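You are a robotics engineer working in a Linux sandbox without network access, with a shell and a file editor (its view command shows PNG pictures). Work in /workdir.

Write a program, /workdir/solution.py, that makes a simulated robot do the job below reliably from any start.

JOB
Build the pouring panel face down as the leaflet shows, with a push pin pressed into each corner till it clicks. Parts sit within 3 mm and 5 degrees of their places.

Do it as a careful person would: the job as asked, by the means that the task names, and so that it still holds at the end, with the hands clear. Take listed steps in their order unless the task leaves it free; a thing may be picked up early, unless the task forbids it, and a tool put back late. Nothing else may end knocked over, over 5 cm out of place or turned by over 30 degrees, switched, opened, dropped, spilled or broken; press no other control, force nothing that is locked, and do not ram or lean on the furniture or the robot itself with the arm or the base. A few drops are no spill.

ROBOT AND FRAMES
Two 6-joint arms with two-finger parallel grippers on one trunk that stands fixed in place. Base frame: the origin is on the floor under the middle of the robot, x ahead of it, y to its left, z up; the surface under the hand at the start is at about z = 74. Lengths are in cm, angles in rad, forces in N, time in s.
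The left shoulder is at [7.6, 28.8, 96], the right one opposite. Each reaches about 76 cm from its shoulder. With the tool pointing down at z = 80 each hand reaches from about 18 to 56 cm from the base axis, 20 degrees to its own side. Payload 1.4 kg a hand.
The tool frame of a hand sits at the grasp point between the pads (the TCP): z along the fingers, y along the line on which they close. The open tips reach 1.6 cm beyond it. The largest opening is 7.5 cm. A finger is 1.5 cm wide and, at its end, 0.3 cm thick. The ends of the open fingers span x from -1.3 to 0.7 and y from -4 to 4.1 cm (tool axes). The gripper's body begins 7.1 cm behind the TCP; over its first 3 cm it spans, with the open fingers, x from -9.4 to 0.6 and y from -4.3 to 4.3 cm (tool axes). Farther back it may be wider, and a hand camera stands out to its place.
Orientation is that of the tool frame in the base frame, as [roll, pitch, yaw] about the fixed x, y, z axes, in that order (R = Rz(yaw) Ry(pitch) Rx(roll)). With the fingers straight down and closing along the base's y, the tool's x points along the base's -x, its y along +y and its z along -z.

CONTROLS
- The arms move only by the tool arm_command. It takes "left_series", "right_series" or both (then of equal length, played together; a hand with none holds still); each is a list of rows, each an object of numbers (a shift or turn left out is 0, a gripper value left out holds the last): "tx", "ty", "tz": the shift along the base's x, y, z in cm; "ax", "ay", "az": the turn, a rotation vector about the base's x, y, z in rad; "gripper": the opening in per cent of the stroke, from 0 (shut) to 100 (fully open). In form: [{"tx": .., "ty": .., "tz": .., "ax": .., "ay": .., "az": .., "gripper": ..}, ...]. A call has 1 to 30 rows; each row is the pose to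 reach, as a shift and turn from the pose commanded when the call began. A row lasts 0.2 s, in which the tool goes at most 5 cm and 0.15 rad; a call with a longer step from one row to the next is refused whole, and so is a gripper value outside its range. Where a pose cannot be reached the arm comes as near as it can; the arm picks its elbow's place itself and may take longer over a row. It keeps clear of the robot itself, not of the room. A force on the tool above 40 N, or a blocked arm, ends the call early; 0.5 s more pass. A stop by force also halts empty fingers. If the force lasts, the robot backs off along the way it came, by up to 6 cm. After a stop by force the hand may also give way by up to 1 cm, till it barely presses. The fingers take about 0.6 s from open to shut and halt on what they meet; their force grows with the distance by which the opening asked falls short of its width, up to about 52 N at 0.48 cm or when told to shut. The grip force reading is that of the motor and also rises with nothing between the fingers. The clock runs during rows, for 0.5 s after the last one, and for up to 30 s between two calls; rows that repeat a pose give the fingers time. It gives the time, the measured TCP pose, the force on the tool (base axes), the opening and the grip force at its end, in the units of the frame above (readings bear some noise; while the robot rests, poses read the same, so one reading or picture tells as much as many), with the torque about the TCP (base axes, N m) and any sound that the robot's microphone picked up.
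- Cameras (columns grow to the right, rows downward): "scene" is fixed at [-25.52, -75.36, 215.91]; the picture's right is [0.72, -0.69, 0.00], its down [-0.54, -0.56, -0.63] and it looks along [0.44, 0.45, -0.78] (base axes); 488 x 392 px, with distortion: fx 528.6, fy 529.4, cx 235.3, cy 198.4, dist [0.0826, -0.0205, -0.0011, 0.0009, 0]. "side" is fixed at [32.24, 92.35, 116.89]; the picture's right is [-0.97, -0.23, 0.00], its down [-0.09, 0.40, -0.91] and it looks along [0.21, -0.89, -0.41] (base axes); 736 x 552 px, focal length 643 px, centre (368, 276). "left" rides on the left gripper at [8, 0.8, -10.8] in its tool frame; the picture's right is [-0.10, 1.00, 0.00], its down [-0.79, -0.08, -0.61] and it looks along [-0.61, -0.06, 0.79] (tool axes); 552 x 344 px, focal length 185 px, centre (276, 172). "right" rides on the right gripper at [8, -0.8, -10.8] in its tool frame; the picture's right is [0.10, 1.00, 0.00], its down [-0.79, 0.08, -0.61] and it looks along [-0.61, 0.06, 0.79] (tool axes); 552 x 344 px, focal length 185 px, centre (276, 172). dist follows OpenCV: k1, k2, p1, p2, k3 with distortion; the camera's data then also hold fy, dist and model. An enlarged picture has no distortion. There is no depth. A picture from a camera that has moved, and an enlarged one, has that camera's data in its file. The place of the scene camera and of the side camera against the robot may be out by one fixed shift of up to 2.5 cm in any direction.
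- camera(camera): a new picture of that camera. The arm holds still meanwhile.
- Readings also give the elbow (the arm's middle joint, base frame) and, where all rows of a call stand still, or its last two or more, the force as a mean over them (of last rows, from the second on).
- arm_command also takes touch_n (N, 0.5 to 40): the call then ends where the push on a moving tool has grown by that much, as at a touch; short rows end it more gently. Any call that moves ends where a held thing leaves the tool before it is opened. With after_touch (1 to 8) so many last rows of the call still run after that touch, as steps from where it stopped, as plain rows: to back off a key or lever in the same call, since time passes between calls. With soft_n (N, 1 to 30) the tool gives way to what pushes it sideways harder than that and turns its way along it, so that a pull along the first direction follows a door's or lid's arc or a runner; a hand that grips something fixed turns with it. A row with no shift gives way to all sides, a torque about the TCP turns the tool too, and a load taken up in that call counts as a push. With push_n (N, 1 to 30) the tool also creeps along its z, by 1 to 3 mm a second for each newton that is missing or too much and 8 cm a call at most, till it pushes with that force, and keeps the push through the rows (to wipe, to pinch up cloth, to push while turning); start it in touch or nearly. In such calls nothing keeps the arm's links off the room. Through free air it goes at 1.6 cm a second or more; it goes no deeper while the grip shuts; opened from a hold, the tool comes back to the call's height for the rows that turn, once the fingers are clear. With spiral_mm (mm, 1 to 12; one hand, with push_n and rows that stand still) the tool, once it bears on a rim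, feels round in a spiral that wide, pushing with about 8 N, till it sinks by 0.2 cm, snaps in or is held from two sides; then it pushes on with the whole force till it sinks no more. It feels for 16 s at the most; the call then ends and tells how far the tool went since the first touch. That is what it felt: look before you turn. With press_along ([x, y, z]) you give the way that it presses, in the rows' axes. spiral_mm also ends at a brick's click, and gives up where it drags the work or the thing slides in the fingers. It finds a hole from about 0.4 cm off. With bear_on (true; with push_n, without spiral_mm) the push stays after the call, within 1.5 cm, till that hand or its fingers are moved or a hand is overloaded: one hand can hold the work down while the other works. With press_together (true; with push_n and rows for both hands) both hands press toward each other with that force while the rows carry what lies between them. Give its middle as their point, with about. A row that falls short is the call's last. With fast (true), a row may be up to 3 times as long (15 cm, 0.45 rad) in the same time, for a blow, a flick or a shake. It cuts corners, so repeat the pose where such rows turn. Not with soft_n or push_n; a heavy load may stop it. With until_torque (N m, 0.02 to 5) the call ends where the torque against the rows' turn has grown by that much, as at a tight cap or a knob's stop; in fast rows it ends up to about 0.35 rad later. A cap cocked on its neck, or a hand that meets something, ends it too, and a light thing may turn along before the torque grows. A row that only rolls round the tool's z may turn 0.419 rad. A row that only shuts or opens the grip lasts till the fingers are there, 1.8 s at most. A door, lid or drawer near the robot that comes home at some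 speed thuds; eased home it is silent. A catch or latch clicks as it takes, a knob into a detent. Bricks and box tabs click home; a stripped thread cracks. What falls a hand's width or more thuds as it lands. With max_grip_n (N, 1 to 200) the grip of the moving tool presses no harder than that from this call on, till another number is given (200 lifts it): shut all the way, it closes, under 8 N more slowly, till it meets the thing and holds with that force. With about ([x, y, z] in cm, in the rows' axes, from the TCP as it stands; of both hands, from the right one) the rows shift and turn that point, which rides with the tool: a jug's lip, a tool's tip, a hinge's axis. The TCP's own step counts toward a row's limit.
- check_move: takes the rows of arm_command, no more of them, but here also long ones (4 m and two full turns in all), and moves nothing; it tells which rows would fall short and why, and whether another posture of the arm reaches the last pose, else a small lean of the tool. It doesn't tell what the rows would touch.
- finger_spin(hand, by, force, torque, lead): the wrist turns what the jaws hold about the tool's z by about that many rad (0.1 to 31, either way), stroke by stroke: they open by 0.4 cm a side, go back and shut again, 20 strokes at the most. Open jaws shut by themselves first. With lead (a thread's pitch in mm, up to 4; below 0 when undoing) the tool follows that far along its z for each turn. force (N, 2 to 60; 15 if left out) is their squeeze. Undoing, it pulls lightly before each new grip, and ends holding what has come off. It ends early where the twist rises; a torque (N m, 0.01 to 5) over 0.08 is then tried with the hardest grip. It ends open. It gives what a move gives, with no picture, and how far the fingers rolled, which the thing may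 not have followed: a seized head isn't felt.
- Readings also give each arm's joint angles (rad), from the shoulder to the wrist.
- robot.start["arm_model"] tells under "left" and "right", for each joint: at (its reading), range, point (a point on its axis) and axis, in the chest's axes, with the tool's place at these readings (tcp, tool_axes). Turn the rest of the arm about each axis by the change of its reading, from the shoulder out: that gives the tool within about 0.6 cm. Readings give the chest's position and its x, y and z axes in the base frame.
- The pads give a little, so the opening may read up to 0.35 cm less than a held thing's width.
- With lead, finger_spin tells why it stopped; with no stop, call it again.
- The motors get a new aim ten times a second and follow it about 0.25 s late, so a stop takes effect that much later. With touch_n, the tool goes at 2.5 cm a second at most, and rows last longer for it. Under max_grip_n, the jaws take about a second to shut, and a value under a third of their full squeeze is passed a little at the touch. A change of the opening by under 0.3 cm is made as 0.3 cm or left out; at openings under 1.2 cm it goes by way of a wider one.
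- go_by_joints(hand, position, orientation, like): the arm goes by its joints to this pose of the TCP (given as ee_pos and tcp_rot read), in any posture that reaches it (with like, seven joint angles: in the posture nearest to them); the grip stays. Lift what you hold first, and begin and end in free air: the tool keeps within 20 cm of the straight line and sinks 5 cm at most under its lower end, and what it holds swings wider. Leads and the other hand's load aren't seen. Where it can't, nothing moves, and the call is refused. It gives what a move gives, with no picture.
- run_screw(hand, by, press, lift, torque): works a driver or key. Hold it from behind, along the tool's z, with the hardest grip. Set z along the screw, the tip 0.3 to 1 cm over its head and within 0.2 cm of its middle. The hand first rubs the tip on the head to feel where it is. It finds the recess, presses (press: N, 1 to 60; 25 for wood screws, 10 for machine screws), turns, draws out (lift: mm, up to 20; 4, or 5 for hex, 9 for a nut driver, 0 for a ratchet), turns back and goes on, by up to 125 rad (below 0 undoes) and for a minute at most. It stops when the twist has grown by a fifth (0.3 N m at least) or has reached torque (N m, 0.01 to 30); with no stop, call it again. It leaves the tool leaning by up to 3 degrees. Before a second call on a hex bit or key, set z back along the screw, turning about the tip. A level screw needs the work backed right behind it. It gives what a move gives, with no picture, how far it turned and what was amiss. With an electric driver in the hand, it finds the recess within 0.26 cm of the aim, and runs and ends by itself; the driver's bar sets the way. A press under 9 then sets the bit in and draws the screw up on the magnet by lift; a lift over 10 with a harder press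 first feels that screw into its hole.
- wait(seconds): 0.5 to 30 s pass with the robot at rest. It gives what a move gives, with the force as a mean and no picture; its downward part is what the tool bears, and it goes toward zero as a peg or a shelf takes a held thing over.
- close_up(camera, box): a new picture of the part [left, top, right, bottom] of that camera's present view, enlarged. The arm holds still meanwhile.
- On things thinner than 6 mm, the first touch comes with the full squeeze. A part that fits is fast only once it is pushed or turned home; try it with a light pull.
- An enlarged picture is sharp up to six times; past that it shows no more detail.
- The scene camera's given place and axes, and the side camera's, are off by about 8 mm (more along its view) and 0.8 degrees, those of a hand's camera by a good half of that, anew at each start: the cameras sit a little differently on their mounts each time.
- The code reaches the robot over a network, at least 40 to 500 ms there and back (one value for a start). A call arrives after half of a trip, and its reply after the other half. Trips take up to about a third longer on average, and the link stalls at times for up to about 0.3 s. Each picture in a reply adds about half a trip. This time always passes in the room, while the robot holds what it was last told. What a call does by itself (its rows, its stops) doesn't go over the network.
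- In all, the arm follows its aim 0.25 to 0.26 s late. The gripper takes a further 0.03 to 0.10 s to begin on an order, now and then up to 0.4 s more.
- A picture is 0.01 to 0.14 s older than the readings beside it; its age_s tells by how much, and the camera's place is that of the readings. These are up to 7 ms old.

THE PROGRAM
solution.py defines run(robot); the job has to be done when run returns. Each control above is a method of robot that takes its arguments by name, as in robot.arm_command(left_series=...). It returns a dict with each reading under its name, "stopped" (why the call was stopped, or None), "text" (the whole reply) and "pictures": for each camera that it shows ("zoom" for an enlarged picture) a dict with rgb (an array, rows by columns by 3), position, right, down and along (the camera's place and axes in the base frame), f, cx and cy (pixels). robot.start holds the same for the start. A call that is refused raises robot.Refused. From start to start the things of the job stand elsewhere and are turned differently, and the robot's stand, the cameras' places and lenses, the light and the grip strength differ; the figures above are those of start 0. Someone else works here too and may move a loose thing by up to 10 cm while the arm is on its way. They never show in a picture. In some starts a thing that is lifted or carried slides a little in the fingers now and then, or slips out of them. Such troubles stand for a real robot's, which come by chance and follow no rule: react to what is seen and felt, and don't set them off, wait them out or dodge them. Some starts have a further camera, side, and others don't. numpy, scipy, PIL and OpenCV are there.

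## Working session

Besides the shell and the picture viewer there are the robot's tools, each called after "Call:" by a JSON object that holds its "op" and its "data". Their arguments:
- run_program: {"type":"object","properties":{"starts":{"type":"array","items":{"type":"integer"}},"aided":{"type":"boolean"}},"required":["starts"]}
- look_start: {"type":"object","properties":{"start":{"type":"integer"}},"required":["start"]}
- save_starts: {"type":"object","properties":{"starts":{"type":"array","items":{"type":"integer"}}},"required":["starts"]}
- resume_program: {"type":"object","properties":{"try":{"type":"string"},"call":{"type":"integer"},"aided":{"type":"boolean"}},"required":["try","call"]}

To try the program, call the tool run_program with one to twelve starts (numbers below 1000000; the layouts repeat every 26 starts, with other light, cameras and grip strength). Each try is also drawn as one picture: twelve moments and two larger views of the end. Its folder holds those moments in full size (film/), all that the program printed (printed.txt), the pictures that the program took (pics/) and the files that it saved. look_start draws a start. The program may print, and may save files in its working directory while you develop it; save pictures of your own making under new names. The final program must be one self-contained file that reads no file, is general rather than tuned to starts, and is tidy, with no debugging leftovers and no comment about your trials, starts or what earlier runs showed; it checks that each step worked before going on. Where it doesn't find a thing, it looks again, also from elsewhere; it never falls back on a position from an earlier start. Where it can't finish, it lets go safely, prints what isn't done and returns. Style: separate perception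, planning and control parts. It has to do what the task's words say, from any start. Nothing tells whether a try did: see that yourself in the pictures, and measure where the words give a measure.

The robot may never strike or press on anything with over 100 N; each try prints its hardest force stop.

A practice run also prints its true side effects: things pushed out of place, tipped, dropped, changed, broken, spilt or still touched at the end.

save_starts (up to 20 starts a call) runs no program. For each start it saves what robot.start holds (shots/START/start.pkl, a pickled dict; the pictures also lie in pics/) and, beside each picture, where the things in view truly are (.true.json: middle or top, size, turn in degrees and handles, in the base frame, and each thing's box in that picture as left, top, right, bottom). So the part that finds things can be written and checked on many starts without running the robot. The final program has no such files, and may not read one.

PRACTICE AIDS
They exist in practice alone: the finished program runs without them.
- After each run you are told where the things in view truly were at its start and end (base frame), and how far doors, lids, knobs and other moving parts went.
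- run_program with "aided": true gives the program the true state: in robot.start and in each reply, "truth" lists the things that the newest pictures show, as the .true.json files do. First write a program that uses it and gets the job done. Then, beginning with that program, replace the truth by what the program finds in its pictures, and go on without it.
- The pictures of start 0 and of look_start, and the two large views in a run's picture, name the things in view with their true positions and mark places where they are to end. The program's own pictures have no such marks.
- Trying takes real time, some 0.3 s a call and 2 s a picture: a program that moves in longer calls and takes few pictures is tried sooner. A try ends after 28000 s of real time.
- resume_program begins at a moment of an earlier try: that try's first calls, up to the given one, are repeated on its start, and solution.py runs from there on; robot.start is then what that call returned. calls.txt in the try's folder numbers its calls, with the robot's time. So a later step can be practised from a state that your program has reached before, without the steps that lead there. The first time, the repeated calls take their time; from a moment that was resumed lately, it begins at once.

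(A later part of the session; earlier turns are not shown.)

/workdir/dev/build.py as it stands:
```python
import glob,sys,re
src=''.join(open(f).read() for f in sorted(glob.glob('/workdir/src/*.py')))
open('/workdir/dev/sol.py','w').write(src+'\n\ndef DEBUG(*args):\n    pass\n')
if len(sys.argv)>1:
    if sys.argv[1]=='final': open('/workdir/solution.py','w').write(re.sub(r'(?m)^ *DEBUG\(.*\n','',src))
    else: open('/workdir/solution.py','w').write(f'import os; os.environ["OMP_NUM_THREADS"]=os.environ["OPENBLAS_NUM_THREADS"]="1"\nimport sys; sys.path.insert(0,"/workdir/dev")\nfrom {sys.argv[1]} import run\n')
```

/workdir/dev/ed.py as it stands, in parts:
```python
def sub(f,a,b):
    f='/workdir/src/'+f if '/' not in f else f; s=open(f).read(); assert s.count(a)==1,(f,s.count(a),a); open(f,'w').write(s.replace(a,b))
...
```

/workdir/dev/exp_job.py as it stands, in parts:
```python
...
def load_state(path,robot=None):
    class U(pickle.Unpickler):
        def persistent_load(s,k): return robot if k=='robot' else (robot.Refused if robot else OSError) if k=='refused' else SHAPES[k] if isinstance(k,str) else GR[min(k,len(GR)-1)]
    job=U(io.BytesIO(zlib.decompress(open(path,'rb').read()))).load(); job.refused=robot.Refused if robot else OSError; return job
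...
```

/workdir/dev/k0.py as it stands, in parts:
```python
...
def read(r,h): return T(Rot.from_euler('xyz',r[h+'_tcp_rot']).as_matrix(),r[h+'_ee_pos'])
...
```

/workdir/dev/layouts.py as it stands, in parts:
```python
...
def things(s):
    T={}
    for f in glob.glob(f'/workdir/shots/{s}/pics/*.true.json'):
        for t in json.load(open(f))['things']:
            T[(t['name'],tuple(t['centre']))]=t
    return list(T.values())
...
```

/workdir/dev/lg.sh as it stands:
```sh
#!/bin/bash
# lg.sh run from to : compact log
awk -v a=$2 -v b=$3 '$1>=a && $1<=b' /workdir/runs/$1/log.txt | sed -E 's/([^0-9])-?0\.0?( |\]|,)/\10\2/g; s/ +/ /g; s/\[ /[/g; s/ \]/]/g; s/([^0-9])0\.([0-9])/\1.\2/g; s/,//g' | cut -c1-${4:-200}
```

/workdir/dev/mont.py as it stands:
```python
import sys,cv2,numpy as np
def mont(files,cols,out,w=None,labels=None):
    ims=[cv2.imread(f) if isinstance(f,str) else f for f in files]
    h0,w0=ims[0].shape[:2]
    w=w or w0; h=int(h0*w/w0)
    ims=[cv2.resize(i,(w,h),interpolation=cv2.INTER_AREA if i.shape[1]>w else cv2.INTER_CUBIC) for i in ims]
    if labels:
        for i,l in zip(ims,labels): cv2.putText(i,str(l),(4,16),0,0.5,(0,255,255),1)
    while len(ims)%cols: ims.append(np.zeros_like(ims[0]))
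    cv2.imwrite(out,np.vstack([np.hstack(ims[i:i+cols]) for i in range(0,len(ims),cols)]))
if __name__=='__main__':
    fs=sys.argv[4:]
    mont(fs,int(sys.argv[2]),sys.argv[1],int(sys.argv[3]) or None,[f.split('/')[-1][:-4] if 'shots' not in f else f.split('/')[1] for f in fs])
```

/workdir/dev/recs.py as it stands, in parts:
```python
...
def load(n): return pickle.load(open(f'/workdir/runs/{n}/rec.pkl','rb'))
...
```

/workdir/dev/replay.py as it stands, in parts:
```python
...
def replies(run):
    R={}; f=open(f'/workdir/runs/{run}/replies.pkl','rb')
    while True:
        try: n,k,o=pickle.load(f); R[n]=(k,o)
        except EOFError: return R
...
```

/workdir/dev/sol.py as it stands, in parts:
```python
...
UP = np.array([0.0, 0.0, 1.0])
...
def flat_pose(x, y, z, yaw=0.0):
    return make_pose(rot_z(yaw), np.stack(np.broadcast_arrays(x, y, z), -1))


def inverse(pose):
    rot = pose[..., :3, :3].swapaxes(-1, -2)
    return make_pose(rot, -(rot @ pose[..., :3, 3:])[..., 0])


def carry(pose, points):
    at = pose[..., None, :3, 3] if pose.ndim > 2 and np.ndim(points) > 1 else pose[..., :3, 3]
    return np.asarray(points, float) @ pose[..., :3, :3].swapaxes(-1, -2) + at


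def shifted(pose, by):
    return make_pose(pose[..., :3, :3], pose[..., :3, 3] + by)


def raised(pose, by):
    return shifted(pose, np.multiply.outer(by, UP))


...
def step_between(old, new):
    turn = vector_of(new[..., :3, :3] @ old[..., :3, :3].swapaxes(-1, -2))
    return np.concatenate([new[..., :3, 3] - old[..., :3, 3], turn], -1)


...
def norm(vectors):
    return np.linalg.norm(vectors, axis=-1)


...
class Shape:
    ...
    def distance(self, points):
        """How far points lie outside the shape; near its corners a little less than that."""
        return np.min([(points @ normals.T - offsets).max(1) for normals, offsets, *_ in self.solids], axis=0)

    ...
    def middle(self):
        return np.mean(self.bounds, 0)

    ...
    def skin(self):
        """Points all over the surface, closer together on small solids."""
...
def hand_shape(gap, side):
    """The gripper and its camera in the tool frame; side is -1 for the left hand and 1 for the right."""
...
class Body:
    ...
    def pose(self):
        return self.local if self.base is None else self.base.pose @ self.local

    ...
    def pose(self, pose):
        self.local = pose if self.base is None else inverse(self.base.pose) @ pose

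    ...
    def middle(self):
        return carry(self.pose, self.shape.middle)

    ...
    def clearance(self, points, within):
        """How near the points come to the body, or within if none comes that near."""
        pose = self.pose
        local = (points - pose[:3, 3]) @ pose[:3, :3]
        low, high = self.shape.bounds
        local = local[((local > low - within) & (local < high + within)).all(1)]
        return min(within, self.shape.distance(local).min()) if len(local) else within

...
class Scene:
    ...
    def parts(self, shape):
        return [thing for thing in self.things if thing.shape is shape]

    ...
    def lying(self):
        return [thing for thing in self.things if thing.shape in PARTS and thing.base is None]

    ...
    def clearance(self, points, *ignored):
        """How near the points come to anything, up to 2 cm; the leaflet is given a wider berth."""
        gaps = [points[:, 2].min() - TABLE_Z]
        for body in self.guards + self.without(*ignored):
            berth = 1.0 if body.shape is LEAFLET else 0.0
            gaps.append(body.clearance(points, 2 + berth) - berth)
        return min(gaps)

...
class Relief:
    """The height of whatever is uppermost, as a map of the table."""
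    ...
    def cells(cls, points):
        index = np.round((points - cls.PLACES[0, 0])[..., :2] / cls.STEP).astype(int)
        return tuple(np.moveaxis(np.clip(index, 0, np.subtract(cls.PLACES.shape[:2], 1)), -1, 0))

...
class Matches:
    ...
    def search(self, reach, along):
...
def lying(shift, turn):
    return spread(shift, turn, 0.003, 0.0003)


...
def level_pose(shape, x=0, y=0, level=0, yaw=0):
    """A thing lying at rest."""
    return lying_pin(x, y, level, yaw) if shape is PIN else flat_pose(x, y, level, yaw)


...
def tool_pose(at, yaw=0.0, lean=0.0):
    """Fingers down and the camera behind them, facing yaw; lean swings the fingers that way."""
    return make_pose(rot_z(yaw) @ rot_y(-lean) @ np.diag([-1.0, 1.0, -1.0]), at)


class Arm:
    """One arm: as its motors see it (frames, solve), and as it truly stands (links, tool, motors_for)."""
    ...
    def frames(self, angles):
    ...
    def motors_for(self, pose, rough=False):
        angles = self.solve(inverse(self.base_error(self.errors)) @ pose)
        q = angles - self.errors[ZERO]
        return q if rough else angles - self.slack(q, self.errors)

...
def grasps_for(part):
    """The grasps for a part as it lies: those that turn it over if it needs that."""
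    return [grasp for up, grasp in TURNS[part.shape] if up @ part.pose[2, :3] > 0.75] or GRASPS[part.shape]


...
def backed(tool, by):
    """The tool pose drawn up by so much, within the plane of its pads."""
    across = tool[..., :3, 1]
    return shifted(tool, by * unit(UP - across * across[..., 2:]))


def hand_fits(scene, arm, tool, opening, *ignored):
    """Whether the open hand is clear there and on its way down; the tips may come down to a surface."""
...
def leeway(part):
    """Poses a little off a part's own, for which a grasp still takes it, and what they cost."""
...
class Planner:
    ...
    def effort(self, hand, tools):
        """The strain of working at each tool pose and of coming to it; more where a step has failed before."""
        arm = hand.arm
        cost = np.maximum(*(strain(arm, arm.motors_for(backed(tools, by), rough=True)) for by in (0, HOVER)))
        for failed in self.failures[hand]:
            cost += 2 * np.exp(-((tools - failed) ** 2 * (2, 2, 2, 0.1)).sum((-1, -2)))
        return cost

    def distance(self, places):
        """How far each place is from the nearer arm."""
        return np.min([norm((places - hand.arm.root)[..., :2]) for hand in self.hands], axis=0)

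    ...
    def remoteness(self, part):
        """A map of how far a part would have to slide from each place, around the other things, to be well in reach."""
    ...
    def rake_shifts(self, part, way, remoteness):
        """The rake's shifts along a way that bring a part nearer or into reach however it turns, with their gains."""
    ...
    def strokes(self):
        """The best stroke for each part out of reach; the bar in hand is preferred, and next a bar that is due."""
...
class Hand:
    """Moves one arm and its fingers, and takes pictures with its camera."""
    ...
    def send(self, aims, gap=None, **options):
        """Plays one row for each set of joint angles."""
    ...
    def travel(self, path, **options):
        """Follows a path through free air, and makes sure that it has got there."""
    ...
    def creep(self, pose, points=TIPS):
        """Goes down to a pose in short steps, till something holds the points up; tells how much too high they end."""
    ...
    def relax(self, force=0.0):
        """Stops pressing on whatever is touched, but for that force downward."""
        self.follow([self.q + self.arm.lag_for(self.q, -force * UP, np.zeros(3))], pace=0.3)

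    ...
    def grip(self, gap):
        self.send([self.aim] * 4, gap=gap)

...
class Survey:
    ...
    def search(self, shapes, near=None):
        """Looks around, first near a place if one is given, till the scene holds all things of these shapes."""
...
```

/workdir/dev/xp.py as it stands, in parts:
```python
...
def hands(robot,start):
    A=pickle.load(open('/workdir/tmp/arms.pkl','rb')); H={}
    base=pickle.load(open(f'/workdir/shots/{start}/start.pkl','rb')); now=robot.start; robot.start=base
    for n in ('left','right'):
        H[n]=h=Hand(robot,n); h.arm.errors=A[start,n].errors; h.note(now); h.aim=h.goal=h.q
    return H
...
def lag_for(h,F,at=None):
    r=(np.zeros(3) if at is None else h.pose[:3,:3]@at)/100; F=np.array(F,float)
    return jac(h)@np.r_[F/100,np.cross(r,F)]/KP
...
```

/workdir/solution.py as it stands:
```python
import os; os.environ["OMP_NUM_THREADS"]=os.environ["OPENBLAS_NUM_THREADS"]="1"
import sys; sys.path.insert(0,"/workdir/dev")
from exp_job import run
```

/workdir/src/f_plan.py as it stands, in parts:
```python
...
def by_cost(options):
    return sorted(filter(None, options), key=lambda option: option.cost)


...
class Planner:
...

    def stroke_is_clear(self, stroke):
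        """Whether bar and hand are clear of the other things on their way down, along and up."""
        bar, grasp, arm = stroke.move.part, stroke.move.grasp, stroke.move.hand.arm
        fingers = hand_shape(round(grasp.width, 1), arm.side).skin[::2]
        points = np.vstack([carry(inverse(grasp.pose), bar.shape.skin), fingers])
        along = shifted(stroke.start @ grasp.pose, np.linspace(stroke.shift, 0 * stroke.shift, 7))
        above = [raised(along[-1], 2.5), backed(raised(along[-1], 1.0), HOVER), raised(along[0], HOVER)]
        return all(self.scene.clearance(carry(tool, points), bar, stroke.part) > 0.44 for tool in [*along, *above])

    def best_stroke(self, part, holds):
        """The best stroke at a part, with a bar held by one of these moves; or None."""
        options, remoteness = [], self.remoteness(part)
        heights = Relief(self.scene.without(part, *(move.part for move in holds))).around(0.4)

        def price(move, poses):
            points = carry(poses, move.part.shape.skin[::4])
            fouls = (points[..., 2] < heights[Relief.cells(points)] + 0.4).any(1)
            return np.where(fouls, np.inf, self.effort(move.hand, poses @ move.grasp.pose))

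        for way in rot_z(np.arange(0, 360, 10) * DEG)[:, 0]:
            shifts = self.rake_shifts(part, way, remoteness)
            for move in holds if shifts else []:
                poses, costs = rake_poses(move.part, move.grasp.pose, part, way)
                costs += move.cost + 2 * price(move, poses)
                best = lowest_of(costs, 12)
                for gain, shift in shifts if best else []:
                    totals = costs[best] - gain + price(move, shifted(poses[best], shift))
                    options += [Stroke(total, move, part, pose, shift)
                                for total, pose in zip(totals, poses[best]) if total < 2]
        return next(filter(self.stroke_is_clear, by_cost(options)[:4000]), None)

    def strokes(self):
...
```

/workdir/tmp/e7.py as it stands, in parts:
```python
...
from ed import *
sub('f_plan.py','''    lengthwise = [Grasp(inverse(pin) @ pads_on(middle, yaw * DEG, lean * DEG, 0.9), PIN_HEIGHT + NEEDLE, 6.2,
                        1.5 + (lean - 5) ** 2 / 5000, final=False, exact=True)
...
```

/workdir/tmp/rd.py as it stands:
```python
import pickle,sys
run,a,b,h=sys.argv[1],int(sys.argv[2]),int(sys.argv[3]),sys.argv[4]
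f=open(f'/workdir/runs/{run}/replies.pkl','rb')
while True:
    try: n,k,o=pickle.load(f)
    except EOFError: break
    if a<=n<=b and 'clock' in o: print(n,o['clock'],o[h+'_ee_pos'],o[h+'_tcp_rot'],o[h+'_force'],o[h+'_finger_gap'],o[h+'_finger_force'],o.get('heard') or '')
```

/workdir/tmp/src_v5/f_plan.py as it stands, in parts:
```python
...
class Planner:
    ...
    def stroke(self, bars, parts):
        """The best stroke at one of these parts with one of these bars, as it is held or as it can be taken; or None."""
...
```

```bash
cd /workdir; cat > tmp/nw5.py <<'E'
import sys; sys.path.insert(0,'/workdir/dev')
from exp_job import *
sol.DEBUG=lambda *a:None
for t in eval(sys.argv[1]):
    a,yaw,along=t
    run,n=a.split(':')
    job=load_state(f'/workdir/runs/{run}/st/{n}.pkl'); sc,pl=job.scene,job.planner
    rack=sc.parts(RACK)[0]; p=max((q for q in sc.lying() if q.shape is PIN),key=lambda q:q.middle[0])
    for q in sc.lying():
        if q is not p and q.shape not in BARS and pl.distance(q.middle)>60: sc.things.remove(q)
    p.pose=flat_pose(0,0,TABLE_Z,yaw*DEG)@level_pose(p.shape)
    p.pose=shifted(p.pose,np.r_[(rack.middle+(7,along,0)-p.middle)[:2],0])
    while rack.clearance(carry(p.pose,p.shape.skin),3)>0.06: p.pose=shifted(p.pose,(-0.05,0,0))
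    rem=pl.remoteness(p); print(t,p.middle,'needle dir',-p.pose[:3,2],'remoteness',rem[Relief.cells(p.middle)])
    print('  ',[(d,[(round(g),round(norm(s))) for g,s in sh]) for d in range(0,360,10) if (sh:=pl.rake_shifts(p,rot_z(d*DEG)[:,0],rem))])
    gr=grasps_for(p); starts,sc_=leeway(p); tools=starts@np.array([g.pose for g in gr])[:,None]
    c=np.array([pl.effort(h,tools) for h in pl.hands])+sc_+np.array([[g.cost/2] for g in gr]); c[:,[g.exact for g in gr],1:]=np.inf
    for k in np.argsort(c.ravel())[:4]:
        s,g,t=np.unravel_index(k,c.shape); print('  grasp',g,gr[g].exact,round(c[s,g,t],1),hand_fits(sc,pl.hands[s].arm,tools[g,t],gr[g].opening,p),pl.hands[s].arm.motors_for(tools[g,t]))
    seen=[]
    def clear(st):
        bar, grasp, arm = st.move.part, st.move.grasp, st.move.hand.arm
        fingers = hand_shape(round(grasp.width, 1), arm.side).skin[::2]
        points = np.vstack([carry(inverse(grasp.pose), bar.shape.skin), fingers])
        along = shifted(st.start @ grasp.pose, np.linspace(st.shift, 0 * st.shift, 7))
        above = [raised(along[-1], 2.5), backed(raised(along[-1], 1.0), HOVER), raised(along[0], HOVER)]
        seen.append((st.cost,st.shift,[sc.clearance(carry(t, points), bar, st.part) for t in [*along,*above]])); return False
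    pl.stroke_is_clear=clear; pl.strokes(); print('  options',len(seen))
    for c,s,cl in sorted(seen,key=lambda r:-min(r[2]))[:3]: print('  ',round(c,1),s,np.array(cl))
E
python3 tmp/nw5.py "[('063_start225:282',45,0),('063_start225:282',135,-3),('063_start225:282',180,0),('063_start227:303',45,-9)]" | sed 's/np.float64//g; s/array//g'
```

```text
('063_start225:282', 45, 0) [ 71.07 -29.52  75.2 ] needle dir [-0.7  -0.7   0.09] remoteness 21.646023272796697
   [(0, [(1, 4)]), (20, [(5, 4)]), (30, [(5, 4)]), (40, [(10, 4)]), (50, [(10, 4)]), (60, [(10, 4), (2, 6)]), (70, [(10, 4), (8, 6)]), (80, [(3, 4), (3, 6), (9, 9), (5, 12)]), (90, [(4, 4), (4, 6), (3, 9), (10, 12)]), (270, [(7, 4), (9, 6), (11, 9), (10, 12)]), (280, [(7, 4), (14, 6), (16, 9), (11, 12)]), (290, [(13, 4), (14, 6), (8, 9), (9, 12)]), (300, [(13, 4), (5, 6), (7, 9), (7, 12)]), (310, [(13, 4), (4, 6), (5, 9), (5, 12)]), (320, [(12, 4), (4, 6), (4, 9), (3, 12)]), (330, [(7, 4), (3, 6), (3, 9), (2, 12)]), (340, [(7, 4), (2, 6), (1, 9)]), (350, [(1, 4), (1, 6)])]
  grasp 7 False 1.7 False [-0.04  1.36  0.67  0.44  1.12 -0.76]
  grasp 7 False 1.9 False [-0.04  1.39  0.61  0.47  1.17 -0.56]
  grasp 7 False 2.0 False [-0.01  1.31  0.77  0.32  1.31 -0.43]
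  grasp 7 False 2.3 False [-0.01  1.29  0.83  0.29  1.25 -0.62]
  options 0
('063_start225:282', 135, -3) [ 71.62 -32.52  75.2 ] needle dir [ 0.7  -0.7   0.09] remoteness 18.609079613898146
   [(50, [(4, 4)]), (60, [(4, 4)]), (70, [(3, 4), (2, 6)]), (80, [(3, 4), (2, 6)]), (90, [(2, 4)]), (270, [(7, 4), (8, 6), (10, 9), (18, 12)]), (280, [(8, 4), (10, 6), (11, 9), (8, 12)]), (290, [(8, 4), (9, 6), (7, 9), (7, 12)]), (300, [(8, 4), (5, 6), (6, 9), (4, 12)]), (310, [(7, 4), (4, 6), (4, 9), (3, 12)]), (320, [(3, 4), (3, 6), (3, 9), (1, 12)]), (330, [(2, 4), (2, 6), (1, 9)]), (340, [(2, 4), (2, 6)]), (350, [(2, 4)])]
  grasp 14 False 1.7 False [0.01 1.33 0.65 0.59 1.82 0.79]
  grasp 14 False 2.3 False [-0.01  1.32  0.67  0.55  1.72  0.64]
  grasp 14 False 2.9 False [-0.02  1.23  0.89  0.38  1.74  0.81]
  grasp 14 False 3.3 False [-0.03  1.34  0.65  0.56  1.63  0.49]
  options 132
   1.2 [-0.   4.4  0. ] [0.39 0.4  0.4  0.41 0.41 0.42 0.42 1.96 2.   2.  ]
   0.6 [-0.   4.4  0. ] [0.35 0.35 0.36 0.36 0.37 0.37 0.38 2.   2.   2.  ]
   0.5 [-0.   4.4  0. ] [0.35 0.35 0.36 0.36 0.37 0.37 0.38 2.   2.   2.  ]
('063_start225:282', 180, 0) [ 71.72 -29.52  75.2 ] needle dir [ 1.   -0.    0.09] remoteness 21.409079613898136
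   [(90, [(6, 12)]), (270, [(2, 4), (4, 6), (7, 9), (16, 12)]), (280, [(4, 4), (10, 6), (9, 9), (10, 12)]), (290, [(8, 4), (6, 6), (8, 9), (8, 12)]), (300, [(3, 4), (5, 6), (6, 9), (6, 12)]), (310, [(3, 4), (4, 6), (5, 9), (4, 12)]), (320, [(3, 4), (3, 6), (3, 9), (3, 12)]), (330, [(2, 4), (3, 6), (2, 9)]), (340, [(2, 4), (2, 6)]), (350, [(1, 4)])]
  grasp 14 False 3.0 False [-0.04  1.29  0.76  0.47  1.48  0.39]
  grasp 14 False 3.0 False [ 0.05  1.29  0.75  0.48  1.63 -0.32]
  grasp 14 False 3.0 False [-0.    1.34  0.62  0.59  1.6   0.36]
  grasp 14 False 3.1 False [ 0.02  1.34  0.62  0.59  1.51 -0.29]
  options 113
   -13.0 [  0.  -12.4   0. ] [0.45 0.45 0.44 0.43 0.41 0.4  0.38 2.   2.   2.  ]
   -4.1 [ 0.  -9.4  0. ] [0.45 0.44 0.43 0.42 0.41 0.39 0.38 2.   2.   2.  ]
   -1.2 [ 0.  -6.4  0. ] [0.43 0.42 0.41 0.41 0.4  0.39 0.38 2.   2.   2.  ]
('063_start227:303', 45, -9) [ 71.89 -23.04  75.2 ] needle dir [-0.7  -0.7   0.09] remoteness 12.046023272796699
   [(270, [(9, 4), (12, 6), (12, 9), (11, 12)]), (280, [(9, 4), (9, 6), (6, 9), (3, 12)]), (290, [(9, 4), (4, 6), (2, 9)]), (300, [(6, 4), (3, 6)]), (310, [(3, 4), (2, 6)]), (320, [(2, 4), (1, 6)]), (330, [(2, 4)]), (340, [(1, 4)])]
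  grasp 7 False 2.4 False [ 0.1   1.36  0.68  0.37  1.35 -0.56]
  grasp 7 False 2.9 False [ 0.1   1.41  0.59  0.43  1.4  -0.37]
  grasp 7 False 3.0 False [ 0.09  1.33  0.76  0.32  1.27 -0.75]
  grasp 7 False 3.1 False [ 0.13  1.34  0.74  0.31  1.49 -0.44]
  options 102
   -8.4 [ 0.  -4.4  0. ] [0.44 0.44 0.44 0.44 0.44 0.44 0.45 2.   2.   2.  ]
   -8.1 [ 0.  -4.4  0. ] [0.44 0.44 0.44 0.44 0.44 0.44 0.45 2.   2.   2.  ]
   -10.8 [ 0.  -6.4  0. ] [0.43 0.43 0.44 0.44 0.44 0.44 0.45 2.   2.   2.  ]
```

```bash
cd /workdir; python3 - <<'E'
import sys; sys.path.insert(0,'dev')
from ed import *
sub('f_plan.py','''            fouls = (points[..., 2] < heights[Relief.cells(points)] + 0.4).any(1)
            return np.where(fouls, np.inf, self.effort(move.hand, poses @ move.grasp.pose))
''','''            room = (points[..., 2] - heights[Relief.cells(points)]).min(1)
            return np.where(room > 0.0, self.effort(move.hand, poses @ move.grasp.pose) + 1.5 * (room < 0.4), np.inf)
''')
sub('f_plan.py','''        return next(filter(self.stroke_is_clear, by_cost(options)[:4000]), None)
''','''        options = by_cost(options)[:4000]
        return next((stroke for room in (0.44, 0.2) for stroke in options if self.stroke_is_clear(stroke, room)), None)
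''')
sub('f_plan.py','''    def stroke_is_clear(self, stroke):
        """Whether bar and hand are clear of the other things on their way down, along and up."""''','''    def stroke_is_clear(self, stroke, room):
        """Whether bar and hand keep that far from the other things on their way down, along and up."""''')
sub('f_plan.py','''bar, stroke.part) > 0.44 for''','''bar, stroke.part) > room for''')
E
python3 dev/build.py exp_job; time python3 tmp/cov.py 063_start225:282 063_start227:303
```

```text
225:282 p   0  take   take   take   take   take   take   take   take   take 
225:282 p  45  take    --     --     --     --     --    -5/-4 -18/+6  take 
225:282 p  90  take   take   take   take   take   take   take   take   take 
225:282 p 135  take  -10/-6 -12/-9 -15/-12 -12/-12 -12/-12  -7/-6  -4/+6   --  
225:282 p 180  -6/-2  -7/-6 -10/-9 -12/-12 -13/-12  -9/-12  -1/-6  -8/+4 -14/+4
225:282 p 270  take   take   take   take   take   take   take   take   take 
225:282 b   0  take   take   take   take   take   take   take   take   take 
225:282 b  30 -10/-8  take   take   take   take   take   take   take   take 
227:303 p   0  take   -4/-6  -7/-9 -10/-12 -12/-12 -11/-12  -8/+9  -5/+6 -14/+5
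227:303 p  45  -5/-0 -12/-6  -6/-4  -8/-6 -11/-9 -13/-12  -8/+9  -6/+6 -14/+5
227:303 p  90  take   take   take  -12/-9 -15/-12 -12/-12 -10/+9  -8/+6 -13/+7
227:303 p 135  -6/-8 -11/-6 -14/-9 -17/-12 -14/-12 -11/-12  -8/+9 -16/+12 -13/+2
227:303 p 180  take   -6/-6  -9/-9 -12/-12 -12/-12 -11/-12  -8/+9  -5/+6 -13/+2
227:303 p 270  take   take   take   -8/-6 -11/-9 -12/-12 -10/+9  -8/+6 -13/+8
227:303 b   0  take   take   take   take  -17/-12 -18/-12 -20/-12 -15/-12 -13/+12
227:303 b  30  take   take   take  -14/-12 -13/-12 -14/-12 -15/-12 -22/+12 -22/+9
real	3m59.233s
user	7m21.538s
sys	0m3.828s
```

```bash
cd /workdir; python3 - <<'E'
import pickle,numpy as np
for run,a,b,h in (('063_start222',823,828,'right'),('063_start230',940,946,'right'),('063_start231',893,899,'left'),('063_start230',312,317,'right')):
  f=open(f'/workdir/runs/{run}/replies.pkl','rb'); print(run)
  while True:
    try: n,k,o=pickle.load(f)
    except EOFError: break
    if a<=n<=b and 'clock' in o:
        print(n,k,o[h+'_ee_pos'],o[h+'_joint angles'],o[h+'_force'],[l[:260] for l in o['text'].split('\n') if 'reach' in l or 'stopp' in l])
m=pickle.load(open('/workdir/runs/063_start230/start.pkl','rb'))['arm_model']['right']['range']; print(m)
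E
dev/lg.sh 063_start222 825 900 150 | head -20; dev/lg.sh 063_start230 944 1000 150 | head;  dev/lg.sh 063_start231 897 960 150 | head
```

```text
063_start222
823 arm_command [55.85, 17.8, 81.05] [0.773, 1.225, 0.0, 0.892, 0.005, 1.614, 0.028] [1.1, 1.0, 3.7] []
825 arm_command [55.99, 17.75, 81.11] [0.773, 1.222, 0.0, 0.901, -0.012, 1.618, 0.026] [0.4, 1.1, 1.1] ['stopped in row 10 (right hand): the arm was blocked; the commanded pose is now the measured one']
826 arm_command [55.65, 17.36, 84.68] [0.771, 1.157, 0.0, 0.86, 0.129, 1.618, 0.026] [0.3, -0.6, -2.7] []
827 go_by_joints [55.68, 17.29, 84.61] [0.771, 1.157, 0.0, 0.86, 0.127, 1.618, 0.026] [-1.0, -0.9, 0.1] []
828 arm_command [55.19, -4.65, 84.7] [0.552, 0.661, 0.0, 1.782, -0.251, 1.876, 0.192] [3.1, 1.0, -0.9] []
063_start230
940 arm_command [39.9, -4.87, 82.1] [0.384, 0.473, 0.0, 2.267, -0.351, 0.714, -0.749] [-0.9, -1.5, 5.3] []
942 arm_command [39.82, -4.93, 81.9] [0.384, 0.478, 0.0, 2.269, -0.356, 0.714, -0.747] [0.8, -0.6, 7.4] []
943 arm_command [39.8, -4.91, 81.99] [0.382, 0.476, 0.0, 2.272, -0.367, 0.707, -0.75] [-0.2, -0.1, 4.4] []
944 arm_command [39.9, -4.9, 82.06] [0.382, 0.476, 0.0, 2.272, -0.368, 0.707, -0.752] [0.6, -0.5, 0.7] ["right hand out of reach, approached as far as the arm can: row 1 (row 1: the arm can't take that pose from this posture; short by 0.0 cm and 0.052 rad)"]
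945 arm_command [38.62, -5.37, 85.47] [0.382, 0.33, 0.0, 2.295, -0.23, 0.707, -0.752] [0.2, 0.4, -3.8] []
946 go_by_joints [38.61, -5.41, 85.42] [0.38, 0.33, 0.0, 2.295, -0.23, 0.707, -0.752] [0.2, -0.7, -0.5] []
063_start231
893 arm_command [53.95, -10.23, 83.2] [0.583, 0.955, 0.0, 1.381, -0.204, 1.037, -0.333] [0.5, 1.5, 3.2] []
895 arm_command [53.88, -10.24, 82.82] [0.583, 0.963, 0.0, 1.368, -0.187, 1.033, -0.333] [-2.6, 2.2, 6.1] []
896 arm_command [53.96, -10.23, 83.02] [0.581, 0.962, 0.0, 1.365, -0.183, 1.03, -0.337] [-2.8, 2.5, 3.8] []
897 arm_command [54.05, -10.22, 83.14] [0.579, 0.96, 0.0, 1.365, -0.183, 1.031, -0.339] [1.1, -0.8, -0.1] ["left hand out of reach, approached as far as the arm can: row 1 (row 1: the arm can't take that pose from this posture; short by 0.0 cm and 0.07 rad)"]
898 arm_command [53.07, -9.45, 84.94] [0.578, 0.883, 0.0, 1.421, -0.145, 1.03, -0.339] [1.9, -1.2, -2.8] []
899 go_by_joints [53.07, -9.39, 84.81] [0.578, 0.885, 0.0, 1.421, -0.145, 1.03, -0.339] [-6.0, 2.4, 0.8] []
063_start230
313 arm_command [72.77, -25.9, 83.49] [0.017, 1.299, 0.0, 0.513, 0.531, 1.312, -0.319] [-7.1, 0.7, -0.2] []
314 arm_command [71.83, -26.11, 80.86] [0.012, 1.295, 0.0, 0.604, 0.485, 1.3, -0.321] [9.1, 0.4, -1.4] []
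315 arm_command [72.97, -26.16, 84.49] [0.01, 1.281, 0.0, 0.518, 0.525, 1.3, -0.325] [-5.4, 0.2, -0.1] []
316 arm_command [42.96, -21.01, 80.52] [0.279, 0.335, 0.0, 2.276, -0.059, 1.714, 0.188] [3.4, 0.8, -1.7] []
[[-2.58309, 3.01942], [-1.53589, 2.05949], [0.0, 0.0], [0.03491, 3.05433], [-1.53589, 1.53589], [0.03491, 3.10669], [-2.05949, 2.05949]]
 825 ! None | stopped in row 10 (right hand): the arm was blocked; the commanded pose is now the measured one
 825 TROUBLE the right arm was stopped: stopped in row 10 (right hand): the arm was blocked; the commanded pose is now the measured one
 827 mount push pin right cost .1 from [57. 18. 83.] to [57. -5. 77.] relay False q [.55 .78 1.82 -.43 1.88 .2]
 830 load .63/.67 all .79 gap 1.85 slip [-.04 -.02 .09 0 0 -.01] panel [.17 -.28 .02]
 830 seen [[-.66 .46 4.67]]
 834 load .73/.74 all .83 gap 1.85 slip [-.02 -.02 .06 .01 .01 -.01] panel [-.05 -.04 -.03]
 834 seen [[-.04 .06 2.01]]
 846 entry [[.06 .03 1.52]] joint 1 way [-.31 -.18 -1.] aside [0 -0 0]
 852 plunged [[.07 .04 .91]]
 853 down [[.08 .06 .88]]
 854 load .65/.66 all .81 gap 1.85 slip [-.02 -.02 .06 .01 0 -.01] panel [-.04 -.01 -.03]
 854 seen [[.12 .07 .93]]
 860 inspect .68 all .79 off [[.02 .05 .88]] tilt [-.01 0]
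 860 press
 860 right q [.46 1.11 .86 .77 1.59 .09] lean 25
 863 inspect .84 all .85 off [[-.06 .03 .96]] tilt [0 0]
 885 grip 2.21 [.01 0 .68]
 886 push 4 [-.04 -.06 .33] [-4.0 -2.0 4.7]
 887 push 8 [-.08 -.1 .15] [-1.2 -.5 8.6]
 891 grip 2.11 [0 0 .51]
 944 TROUBLE the right arm was stopped: out of reach
 946 pick push pin right cost 3.8 from [39. -4. 79.] to [40. -4. 77.] relay False q [.96 .81 1.58 .86 2.6 1.66]
 948 confirm .60 moved [-.01 -.19 .07 -.11 -.13 1.9]
 948 pick push pin right cost 4.6 from [52. -39. 75.] to [52. -12. 75.] relay True q [.27 1.03 1.15 .95 1.64 1.63]
 950 confirm .93 moved [-.13 -.12 .02 0 0 .01]
 952 confirm .89 moved [.03 -.01 -.03 0 0 0]
 965 grip 1.84 of 2.0 miss [-.32 .01 -.02] z [.08 .03 -1.] y [-.3 .95 0]
 967 load .78/.78/.78 all .78 gap 1.84 slip [.13 -.05 0 0 -.02 -.02] 
 967 lay push pin right cost 4.5 from [52. -39. 80.] to [52. -12. 75.] relay True q [.26 1.03 1.17 .93 1.61 1.64]
 969 load .86/.85 all .86 gap 1.84 slip [.04 0 -.07 0 .01 0] 
 897 TROUBLE the left arm was stopped: out of reach
 899 pick push pin left cost 2.0 from [54. -10. 79.] to [54. 13. 77.] relay False q [.59 .74 1.8 -.12 2.48 .81]
 901 confirm .93 moved [.09 .08 .21 0 0 -.2]
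 901 pick push pin left cost 1.6 from [54. -10. 79.] to [54. 13. 77.] relay False q [.59 .74 1.8 -.12 2.48 .81]
 903 confirm .94 moved [.06 .02 -.06 .01 0 .25]
 903 pick push pin right cost 1.5 from [54. -10. 79.] to [54. -10. 77.] relay False q [.64 1.06 1.07 .89 2.57 1.51]
 906 confirm .97 moved [.07 .18 -.06 0 0 -.56]
 906 pick push pin left cost 1.4 from [54. -10. 79.] to [54. 13. 77.] relay False q [.59 .74 1.8 -.12 2.48 .81]
 909 confirm .95 moved [-.01 -.19 .06 0 0 .66]
 909 pick push pin right cost .7 from [54. -10. 79.] to [54. -10. 77.] relay False q [.65 1.07 1.07 .88 2.63 1.52]
```

```bash
cd /workdir; python3 - <<'E'
import glob,re,numpy as np
for b in ('054','063'):
    H=[];T=[];G=[]
    for f in sorted(glob.glob(f'runs/{b}*/log.txt')):
        L=open(f).read().split('\n')
        for i,l in enumerate(L):
            if l.endswith(' press') and 'inspect' in L[i-1]:
                m=re.search(r'off \[\[(.*?)\]\] tilt \[(.*)\]',L[i-1]); m2=re.search(r'off \[\[(.*?)\]\] tilt \[(.*)\]',L[i+2])
                if m and m2:
                    H.append([float(m[1].split(',')[2]),float(m2[1].split(',')[2])]); T.append(np.hypot(*map(float,m2[2].split())))
    H=np.array(H); print(b,len(H),H.mean(0),H.std(0),np.sort(H.mean(1)).round(2),np.percentile(T,[50,90,100]))
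E
python3 tmp/pin.py 063 | tail -8; python3 tmp/pin.py 054 | tail -8
```

```text
054 50 [0.8742 0.8878] [0.18768154 0.07258898] [0.43 0.44 0.72 0.78 0.8  0.82 0.82 0.83 0.84 0.84 0.84 0.86 0.86 0.86
 0.87 0.88 0.88 0.88 0.88 0.88 0.88 0.89 0.89 0.9  0.9  0.9  0.9  0.9
 0.9  0.91 0.92 0.92 0.92 0.92 0.92 0.93 0.93 0.93 0.94 0.95 0.95 0.96
 0.98 0.98 0.98 0.98 0.99 1.   1.   1.  ] [0.01707107 0.0426559  0.13928388]
063 46 [0.82       0.81347826] [0.09657167 0.10157921] [0.5  0.59 0.59 0.6  0.66 0.67 0.67 0.78 0.79 0.8  0.8  0.8  0.82 0.82
 0.82 0.82 0.83 0.84 0.84 0.84 0.84 0.84 0.84 0.85 0.86 0.86 0.86 0.86
 0.86 0.86 0.86 0.86 0.87 0.87 0.88 0.88 0.88 0.88 0.88 0.88 0.89 0.89
 0.91 0.91 0.91 0.92] [0.01414214 0.05242092 0.12      ]
063_225 808 0.07,0.94  i.66:.83/1 L20 i.81:.76/1 g1.86(.05,.74) g1.89(.06,.55) g1.84(.23,.55) S i.79:-.03/2
063_225 896 0.12,0.96  i.58:.87/1 L25 i.82:.87/1 g1.81(.06,1.01) g1.89(.08,.75) g1.86(.21,.70) S i.82:.07/2
063_225 1001 0.15,0.91  i.62:.86/2 L10 i.80:.87/3 g1.81(.06,.94) g1.81(.07,.66) S i.79:.05/2 !1055
063_227 1050 0.06,0.95  i.73:.87/1 L15 i.83:.84/1 g1.82(.06,.79) g1.8(.04,.60) S i.85:-.03/1 !1102
063_230 805 0.13,0.99  i.53:.55/3 L25 i.82:.63/1 g1.86(.32,.72) g1.82(.13,.79) g1.86(.13,.60) S i.78:.04/2
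063_230 923 0.12,0.93  !944
063_230 994 0.03,0.90  i.73:.86/4 L5 i.85:.82/3 g1.82(.06,.77) g1.79(.07,.60) S i.81:.09/2 !1094
063_231 877 0.11,0.99  !897
054_215 945 0.04,0.98  i.78:.99/1 L5 i.85:.92/0 g1.82(.11,.74) g1.78(.05,.60) S i.79:.06/2
054_216 682 0.17,0.96  i.74:.97/1 L20 i.82:.93/1 g1.88(.12,.82) g1.86(.05,.73) g1.83(.10,.63) S i.84:.01/1
054_216 770 0.18,0.98  i.63:.98/2 L5 i.79:.81/2 g1.78(.10,.81) g1.78(.01,.59) S i.78:-.08/2
054_217 759 0.05,0.95  i.75:.92/1 L15 i.77:.90/1 g1.82(.10,.83) g1.86(.20,.65) g1.79(.09,.63) S i.78:-.02/0
054_217 855 0.17,0.99  i.78:.98/1 L25 i.85:1.02/1 g1.82(.03,.86) g.0(.21,1.08) !913 L30 i.00:.90/4 i.00:.84/3 !917 i.00:-.17/4 i.00:.08/2 !920
054_218 689 0.17,0.96  i.81:.99/0 L20 i.81:.98/1 g2.14(.08,.68) g1.82(.08,.86) S i.82:-.02/1
054_218 844 0.02,0.99  i.74:.99/8 L10 i.86:1.00/8 g1.76(.05,.81) g1.76(.00,.56) S i.83:.09/2
054_219 543 0.02,0.97  i.63:.92/1 L10 i.80:.87/1 g1.85(.05,.83) g1.88(.09,.70) g1.82(.11,.81) g1.82(.04,.46) S i.76:.01/1
```

```bash
cd /workdir; cat > tmp/blkd.py <<'E'
import sys; sys.path.insert(0,'/workdir/dev')
from xp import *
import glob,re
rows=[]
for run in sorted(glob.glob('/workdir/runs/063*')):
    st=pickle.load(open(run+'/start.pkl','rb'))
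    for l in open(run+'/log.txt'):
        m=re.match(r'\s*(\d+) mount push pin (\w+) .* q \[(.*)\]',l)
        if m:
            arm=Arm(m[2],st); q=np.array(m[3].split(),float); lag=arm.lag_for(q,-6*UP,np.zeros(3))
            s=step_between(arm.frames(q)[-1],arm.frames(q+lag)[-1]); rows.append((norm(s[:3]).round(1),norm(s[3:]).round(3),run[-3:],m[1],lag.round(2)))
for r in sorted(rows,key=lambda r:-r[0])[:10]: print(*r)
print(sorted(rows,key=lambda r:r[0])[0])
E
python3 tmp/blkd.py; grep "mount push" runs/063_start222/log.txt | cut -c1-150
```

```text
8.3 0.217 230 711 [0.   0.05 0.04 0.12 0.01 0.  ]
8.0 0.208 222 808 [ 0.    0.05  0.04  0.12 -0.    0.  ]
7.7 0.209 223 629 [ 0.    0.05  0.03  0.12 -0.02 -0.  ]
7.6 0.201 225 808 [ 0.    0.05  0.03  0.11 -0.01 -0.  ]
7.6 0.202 229 624 [ 0.    0.05  0.04  0.11 -0.02  0.  ]
7.5 0.199 222 916 [ 0.    0.05  0.03  0.11  0.03 -0.  ]
7.5 0.204 224 538 [ 0.    0.05  0.03  0.12 -0.01 -0.  ]
7.2 0.196 220 863 [ 0.    0.05  0.03  0.11 -0.03 -0.  ]
7.2 0.194 221 1057 [ 0.    0.05  0.03  0.11 -0.03  0.  ]
6.8 0.192 220 779 [ 0.    0.05  0.03  0.11 -0.02 -0.  ]
(np.float64(2.0), np.float64(0.088), '226', '736', array([ 0.  ,  0.02,  0.01, -0.01,  0.09,  0.  ]))
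 808 mount push pin right cost 0.1 from [ 49. -30.  80.] to [57. 18. 77.] relay False q [ 0.77  1.23  0.9  -0.    1.61  0.02]
 827 mount push pin right cost 0.1 from [57. 18. 83.] to [57. -5. 77.] relay False q [ 0.55  0.78  1.82 -0.43  1.88  0.2 ]
 916 mount push pin right cost 0.8 from [ 40. -14.  80.] to [57. 18. 77.] relay False q [ 0.65  1.32  0.76  0.06  1.04 -0.29]
1032 mount push pin right cost 1.9 from [ 49. -14.  80.] to [39. 18. 77.] relay False q [1.17 1.08 1.1  0.45 2.46 0.9 ]
1135 mount push pin right cost 1.9 from [ 45. -13.  80.] to [39. -5. 77.] relay False q [ 0.33  0.75  1.69  0.78  0.51 -1.59]
```

```bash
cd /workdir; grep -E "mount push|inspect" runs/054_start216/log.txt | sed -n '9,30p' | cut -c1-120 | head -12; python3 tmp/rd.py 054_start216 700 712 right;  python3 tmp/rd.py 054_start216 700 712 left | tail -7; grep -E "mount push|inspect" runs/063_start230/log.txt | tail -16 | head -4 | cut -c1-120
```

```text
 599 mount push pin right cost 0.1 from [ 46. -35.  80.] to [52. 23. 77.] relay False q [0.87 1.24 0.88 0.02 1.56 0.03]
 630   inspect 0.74 all 0.84 off [[0.02, 0.04, 0.83]] tilt [-0.01 -0.01]
 634   inspect 0.76 all 0.86 off [[0.02, -0.05, 0.76]] tilt [-0.01 -0.01]
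 665   inspect 0.76 all 0.82 off [[-0.04, -0.05, -0.01]] tilt [-0.02  0.  ]
 682 mount push pin right cost 0.1 from [ 40. -11.  79.] to [52.  0. 77.] relay False q [ 0.71  0.75  1.87 -0.42  2.03  
 702   inspect 0.74 all 0.82 off [[0.01, 0.05, 0.97]] tilt [0.01 0.  ]
 705   inspect 0.82 all 0.82 off [[0.01, 0.06, 0.93]] tilt [0.02 0.01]
 754   inspect 0.84 all 0.83 off [[-0.01, 0.03, 0.01]] tilt [0.01 0.02]
 770 mount push pin right cost 1.9 from [27. -9. 80.] to [34. 23. 77.] relay False q [ 1.24  0.93  1.56 -0.34  2.19  0.3
 803   inspect 0.63 all 0.73 off [[0.03, 0.04, 0.98]] tilt [ 0.03 -0.01]
 807   inspect 0.79 all 0.75 off [[0.14, -0.02, 0.81]] tilt [ 0.02 -0.02]
 837   inspect 0.78 all 0.75 off [[0.05, -0.03, -0.08]] tilt [0.02 0.02]
700 980.1 [50.15, -0.38, 84.98] [-3.11, 0.965, -2.958] [-0.5, -1.3, -1.8] 3.54 0.1 
703 985.1 [50.78, -0.14, 86.14] [3.122, 0.316, -2.649] [-4.4, -2.7, -0.8] 4.04 0.0 
706 988.1 [50.89, -0.11, 83.72] [3.116, 0.318, -2.655] [-2.0, -0.9, 0.6] 4.04 0.0 
707 989.2 [50.99, -0.03, 83.37] [3.106, 0.317, -2.657] [-2.9, -1.5, -0.4] 4.04 0.0 
708 990.3 [50.99, -0.1, 83.01] [3.107, 0.318, -2.658] [0.3, 1.3, -0.1] 4.04 0.0 
709 991.4 [51.03, -0.08, 82.83] [3.106, 0.321, -2.658] [0.2, 1.3, 2.2] 4.04 0.0 
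710 992.4 [50.91, -0.18, 81.96] [3.109, 0.307, -2.651] [-8.7, -6.1, -1.4] 4.04 0.1 
711 993.5 [50.98, -0.11, 81.89] [3.107, 0.309, -2.651] [-5.6, -3.4, -0.3] 4.04 0.0 
712 994.6 [50.93, -0.16, 81.34] [3.107, 0.311, -2.651] [2.9, 1.9, 0.9] 4.04 0.0 
706 988.1 [24.02, 52.09, 99.82] [3.135, -0.002, -2.239] [1.4, 0.5, 0.9] 3.99 0.1 
707 989.2 [24.02, 52.09, 99.82] [3.135, -0.002, -2.239] [1.5, 1.5, 0.1] 3.99 0.0 
708 990.3 [24.02, 52.09, 99.82] [3.135, -0.002, -2.239] [1.8, 1.3, 0.8] 3.99 0.0 
709 991.4 [24.02, 52.09, 99.82] [3.135, -0.002, -2.239] [2.2, 0.8, 0.2] 3.99 0.1 
710 992.4 [24.01, 52.09, 99.82] [3.135, -0.002, -2.239] [1.6, 1.2, -0.4] 3.99 0.1 
711 993.5 [24.01, 52.09, 99.82] [3.135, -0.002, -2.239] [2.0, 1.5, -0.3] 3.99 0.1 
712 994.6 [24.01, 52.09, 99.82] [3.135, -0.002, -2.239] [1.2, 1.7, 0.4] 3.99 0.1 
 746   inspect 0.62 all 0.77 off [[0.04, 0.02, 0.52]] tilt [0.01 0.01]
 751   inspect 0.83 all 0.74 off [[0.0, -0.09, 0.48]] tilt [-0.   -0.02]
 785   inspect 0.76 all 0.74 off [[-0.0, -0.08, -0.03]] tilt [0.02 0.  ]
 805 mount push pin right cost 0.1 from [ 36. -27.  79.] to [57. -5. 77.] relay False q [ 0.54  0.78  1.81 -0.49  1.87  
```

```bash
cd /workdir; python3 - <<'E'
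import pickle,numpy as np
for run,a,b,h in (('054_start216',624,631,'right'),('054_start216',695,701,'right'),('063_start230',738,745,'right')):
  f=open(f'/workdir/runs/{run}/replies.pkl','rb'); print(run)
  while True:
    try: n,k,o=pickle.load(f)
    except EOFError: break
    if a<=n<=b and 'clock' in o:
        print(n,o['clock'],o[h+'_ee_pos'],o[h+'_joint angles'],o[h+'_force'],o[h+'_finger_gap'],[l[:160] for l in o['text'].split('\n') if not l.startswith(('left_','right_','clock','chest')) and 'allow a turn' not in l])
E
cat > dev/exp_osc.py <<'E'
from xp import *
def run(robot):
    h=Hand(robot,'left'); r=Hand(robot,'right')
    def rep(t): print(t,h.pose[:3,3],h.reply['left_force'],((h.aim-h.q)*1000).round(),h.gap,[l[:160] for l in h.reply['text'].split('\n') if 'reach' in l or 'stopp' in l])
    up=tool_pose((30,20,81),0,0.5)
    h.travel([h.arm.motors_for(up)],gap=0); rep('up')
    for F in (2,4,6):
        h.grip(0); h.creep(raised(up,-7)); rep('down')
        h.relax(F); rep(f'relax {F}')
        try: h.grip(3); rep('opened')
        except Trouble as t: print(t); rep('trouble'); break
        h.send([h.aim]*2); rep('again')
        h.travel([h.arm.motors_for(up)]); rep('up')
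E
python3 dev/build.py exp_osc
```

```text
054_start216
624 870.0 [50.75, 22.51, 81.39] [0.86, 1.208, 0.0, 0.922, -0.019, 1.557, 0.026] [-0.8, 0.7, 3.5] 1.84 ['stops so far: 1, the hardest at 40 N']
626 872.1 [50.77, 22.45, 81.35] [0.86, 1.206, 0.0, 0.927, -0.024, 1.56, 0.028] [-0.6, -2.6, 2.5] 1.84 ['stops so far: 1, the hardest at 40 N']
627 873.8 [50.42, 21.95, 80.42] [0.859, 1.206, 0.0, 0.944, -0.012, 1.559, 0.028] [-1.2, -0.8, 1.4] 3.54 ['stops so far: 1, the hardest at 40 N']
628 876.1 [50.15, 21.55, 84.19] [0.859, 1.133, 0.0, 0.913, 0.119, 1.562, 0.028] [0.1, 0.3, -2.0] 3.54 ['stops so far: 1, the hardest at 40 N']
631 883.6 [24.16, -52.3, 99.63] [-0.885, 0.236, 0.0, 1.497, 1.415, 1.58, 0.019] [2.5, -1.7, 1.0] 3.54 ['stops so far: 1, the hardest at 40 N']
054_start216
695 973.0 [50.78, 0.03, 81.08] [0.703, 0.728, 0.0, 1.857, -0.375, 2.021, 0.312] [-3.0, -1.6, 3.2] 1.84 ['stops so far: 1, the hardest at 40 N']
696 974.0 [50.75, 0.05, 81.05] [0.703, 0.728, 0.0, 1.857, -0.375, 2.023, 0.312] [-3.1, -2.0, 5.0] 1.84 ['stops so far: 1, the hardest at 40 N']
698 976.2 [50.75, 0.04, 81.05] [0.703, 0.728, 0.0, 1.857, -0.377, 2.021, 0.314] [-0.4, 0.1, 2.5] 1.84 ['stops so far: 1, the hardest at 40 N']
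699 977.8 [50.5, -0.18, 80.73] [0.703, 0.728, 0.0, 1.857, -0.358, 2.021, 0.314] [-0.4, 0.7, 3.3] 3.54 ['stops so far: 1, the hardest at 40 N']
700 980.1 [50.15, -0.38, 84.98] [0.705, 0.616, 0.0, 1.822, -0.183, 2.023, 0.321] [-0.5, -1.3, -1.8] 3.54 ['stops so far: 1, the hardest at 40 N']
063_start230
738 1156.8 [56.87, 18.38, 82.83] [0.738, 1.227, 0.0, 0.86, -0.024, 1.44, -0.136] [-3.5, -3.2, 1.7] 1.84 []
739 1158.0 [56.88, 18.41, 82.71] [0.738, 1.232, 0.0, 0.853, -0.021, 1.44, -0.136] [-6.4, -6.5, 3.1] 1.84 []
741 1162.1 [56.94, 18.25, 82.07] [0.735, 1.246, 0.0, 0.845, -0.016, 1.436, -0.133] [-0.6, 0.0, 8.9] 1.84 []
742 1164.7 [57.11, 18.2, 82.25] [0.731, 1.248, 0.0, 0.836, -0.012, 1.429, -0.131] [-2.2, -1.6, 4.6] 1.84 []
743 1166.5 [56.51, 17.67, 79.96] [0.731, 1.272, 0.0, 0.843, 0.005, 1.428, -0.131] [-0.9, -0.3, 1.7] 3.54 []
744 1168.7 [56.14, 17.33, 82.73] [0.73, 1.216, 0.0, 0.815, 0.124, 1.426, -0.131] [-0.9, -0.5, -2.3] 3.54 []
```

Call:
{"op": "run_program", "data": {"starts": [225]}}

```text
start 225: the program crashed; ended at 7 s after 4 calls; force stops 0; side effects: none; picture: runs/064_start225/film.png
truly, at the start (base frame, cm): long bar middle [46.5, 21.6, 75.0], turned 168.0 degrees; short bar middle [44.5, -17.4, 75.0], turned -3.0 degrees; long bar middle [59.1, 29.5, 75.0], turned 6.0 degrees; short bar middle [50.9, -28.3, 75.0], turned -14.0 degrees; corner block middle [42.9, 47.8, 74.9], turned -74.0 degrees; corner block middle [55.5, 37.2, 74.9], turned -11.0 degrees; corner block middle [75.4, -42.9, 74.9], turned 78.0 degrees; corner block middle [54.8, -41.7, 74.9], turned -15.0 degrees; blue push pin middle [67.3, -5.2, 75.2], turned -16.0 degrees; blue push pin middle [36.3, -23.1, 75.2], turned 118.0 degrees; blue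 push pin middle [42.9, -38.1, 75.2], turned -144.0 degrees; blue push pin middle [78.7, -30.1, 75.2], turned 154.0 degrees; birch panel middle [52.0, 2.0, 75.9], turned -90.0 degrees
truly, at the end (base frame, cm): long bar middle [46.5, 21.6, 75.0], turned 168.0 degrees; short bar middle [44.5, -17.4, 75.0], turned -3.0 degrees; long bar middle [59.1, 29.5, 75.0], turned 6.0 degrees; short bar middle [50.9, -28.3, 75.0], turned -14.0 degrees; corner block middle [42.9, 47.8, 74.9], turned -74.0 degrees; corner block middle [55.5, 37.2, 74.9], turned -11.0 degrees; corner block middle [75.4, -42.9, 74.9], turned 78.0 degrees; corner block middle [54.8, -41.7, 74.9], turned -15.0 degrees; blue push pin middle [67.3, -5.2, 75.2], turned -16.0 degrees; blue push pin middle [36.3, -23.1, 75.2], turned 118.0 degrees; blue push pin middle [42.9, -38.1, 75.2], turned -144.0 degrees; blue push pin middle [78.7, -30.1, 75.2], turned 154.0 degrees; birch panel middle [52.0, 2.0, 75.9], turned -90.0 degrees
up [29.73 19.78 81.01] [1.8, -2.2, -1.0] [-3.  4.  0. -9. 10. -2.] 0.0 []
Traceback (most recent call last):
  File "/workdir/dev/exp_osc.py", line 8, in run
    h.grip(0); h.creep(raised(up,-7)); rep('down')
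               ~~~~~~~^^^^^^^^^^^^^^^
  File "/workdir/dev/sol.py", line 1965, in creep
    self.edge_to(goal)
    ~~~~~~~~~~~~^^^^^^
  File "/workdir/dev/sol.py", line 1939, in edge_to
    self.send([self.aim + self.goal - old + np.clip(0.6 * error, -0.015, 0.015)] * 2)
    ~~~~~~~~~^^^^^^^^^^^^^^^^^^^^^^^^^^^^^^^^^^^^^^^^^^^^^^^^^^^^^^^^^^^^^^^^^^^^^^^^
  File "/workdir/dev/sol.py", line 1895, in send
    raise Trouble(f'the {self.name} arm was stopped: {self.reply["stopped"] or "out of reach"}')
sol.Trouble: the left arm was stopped: out of reach
```

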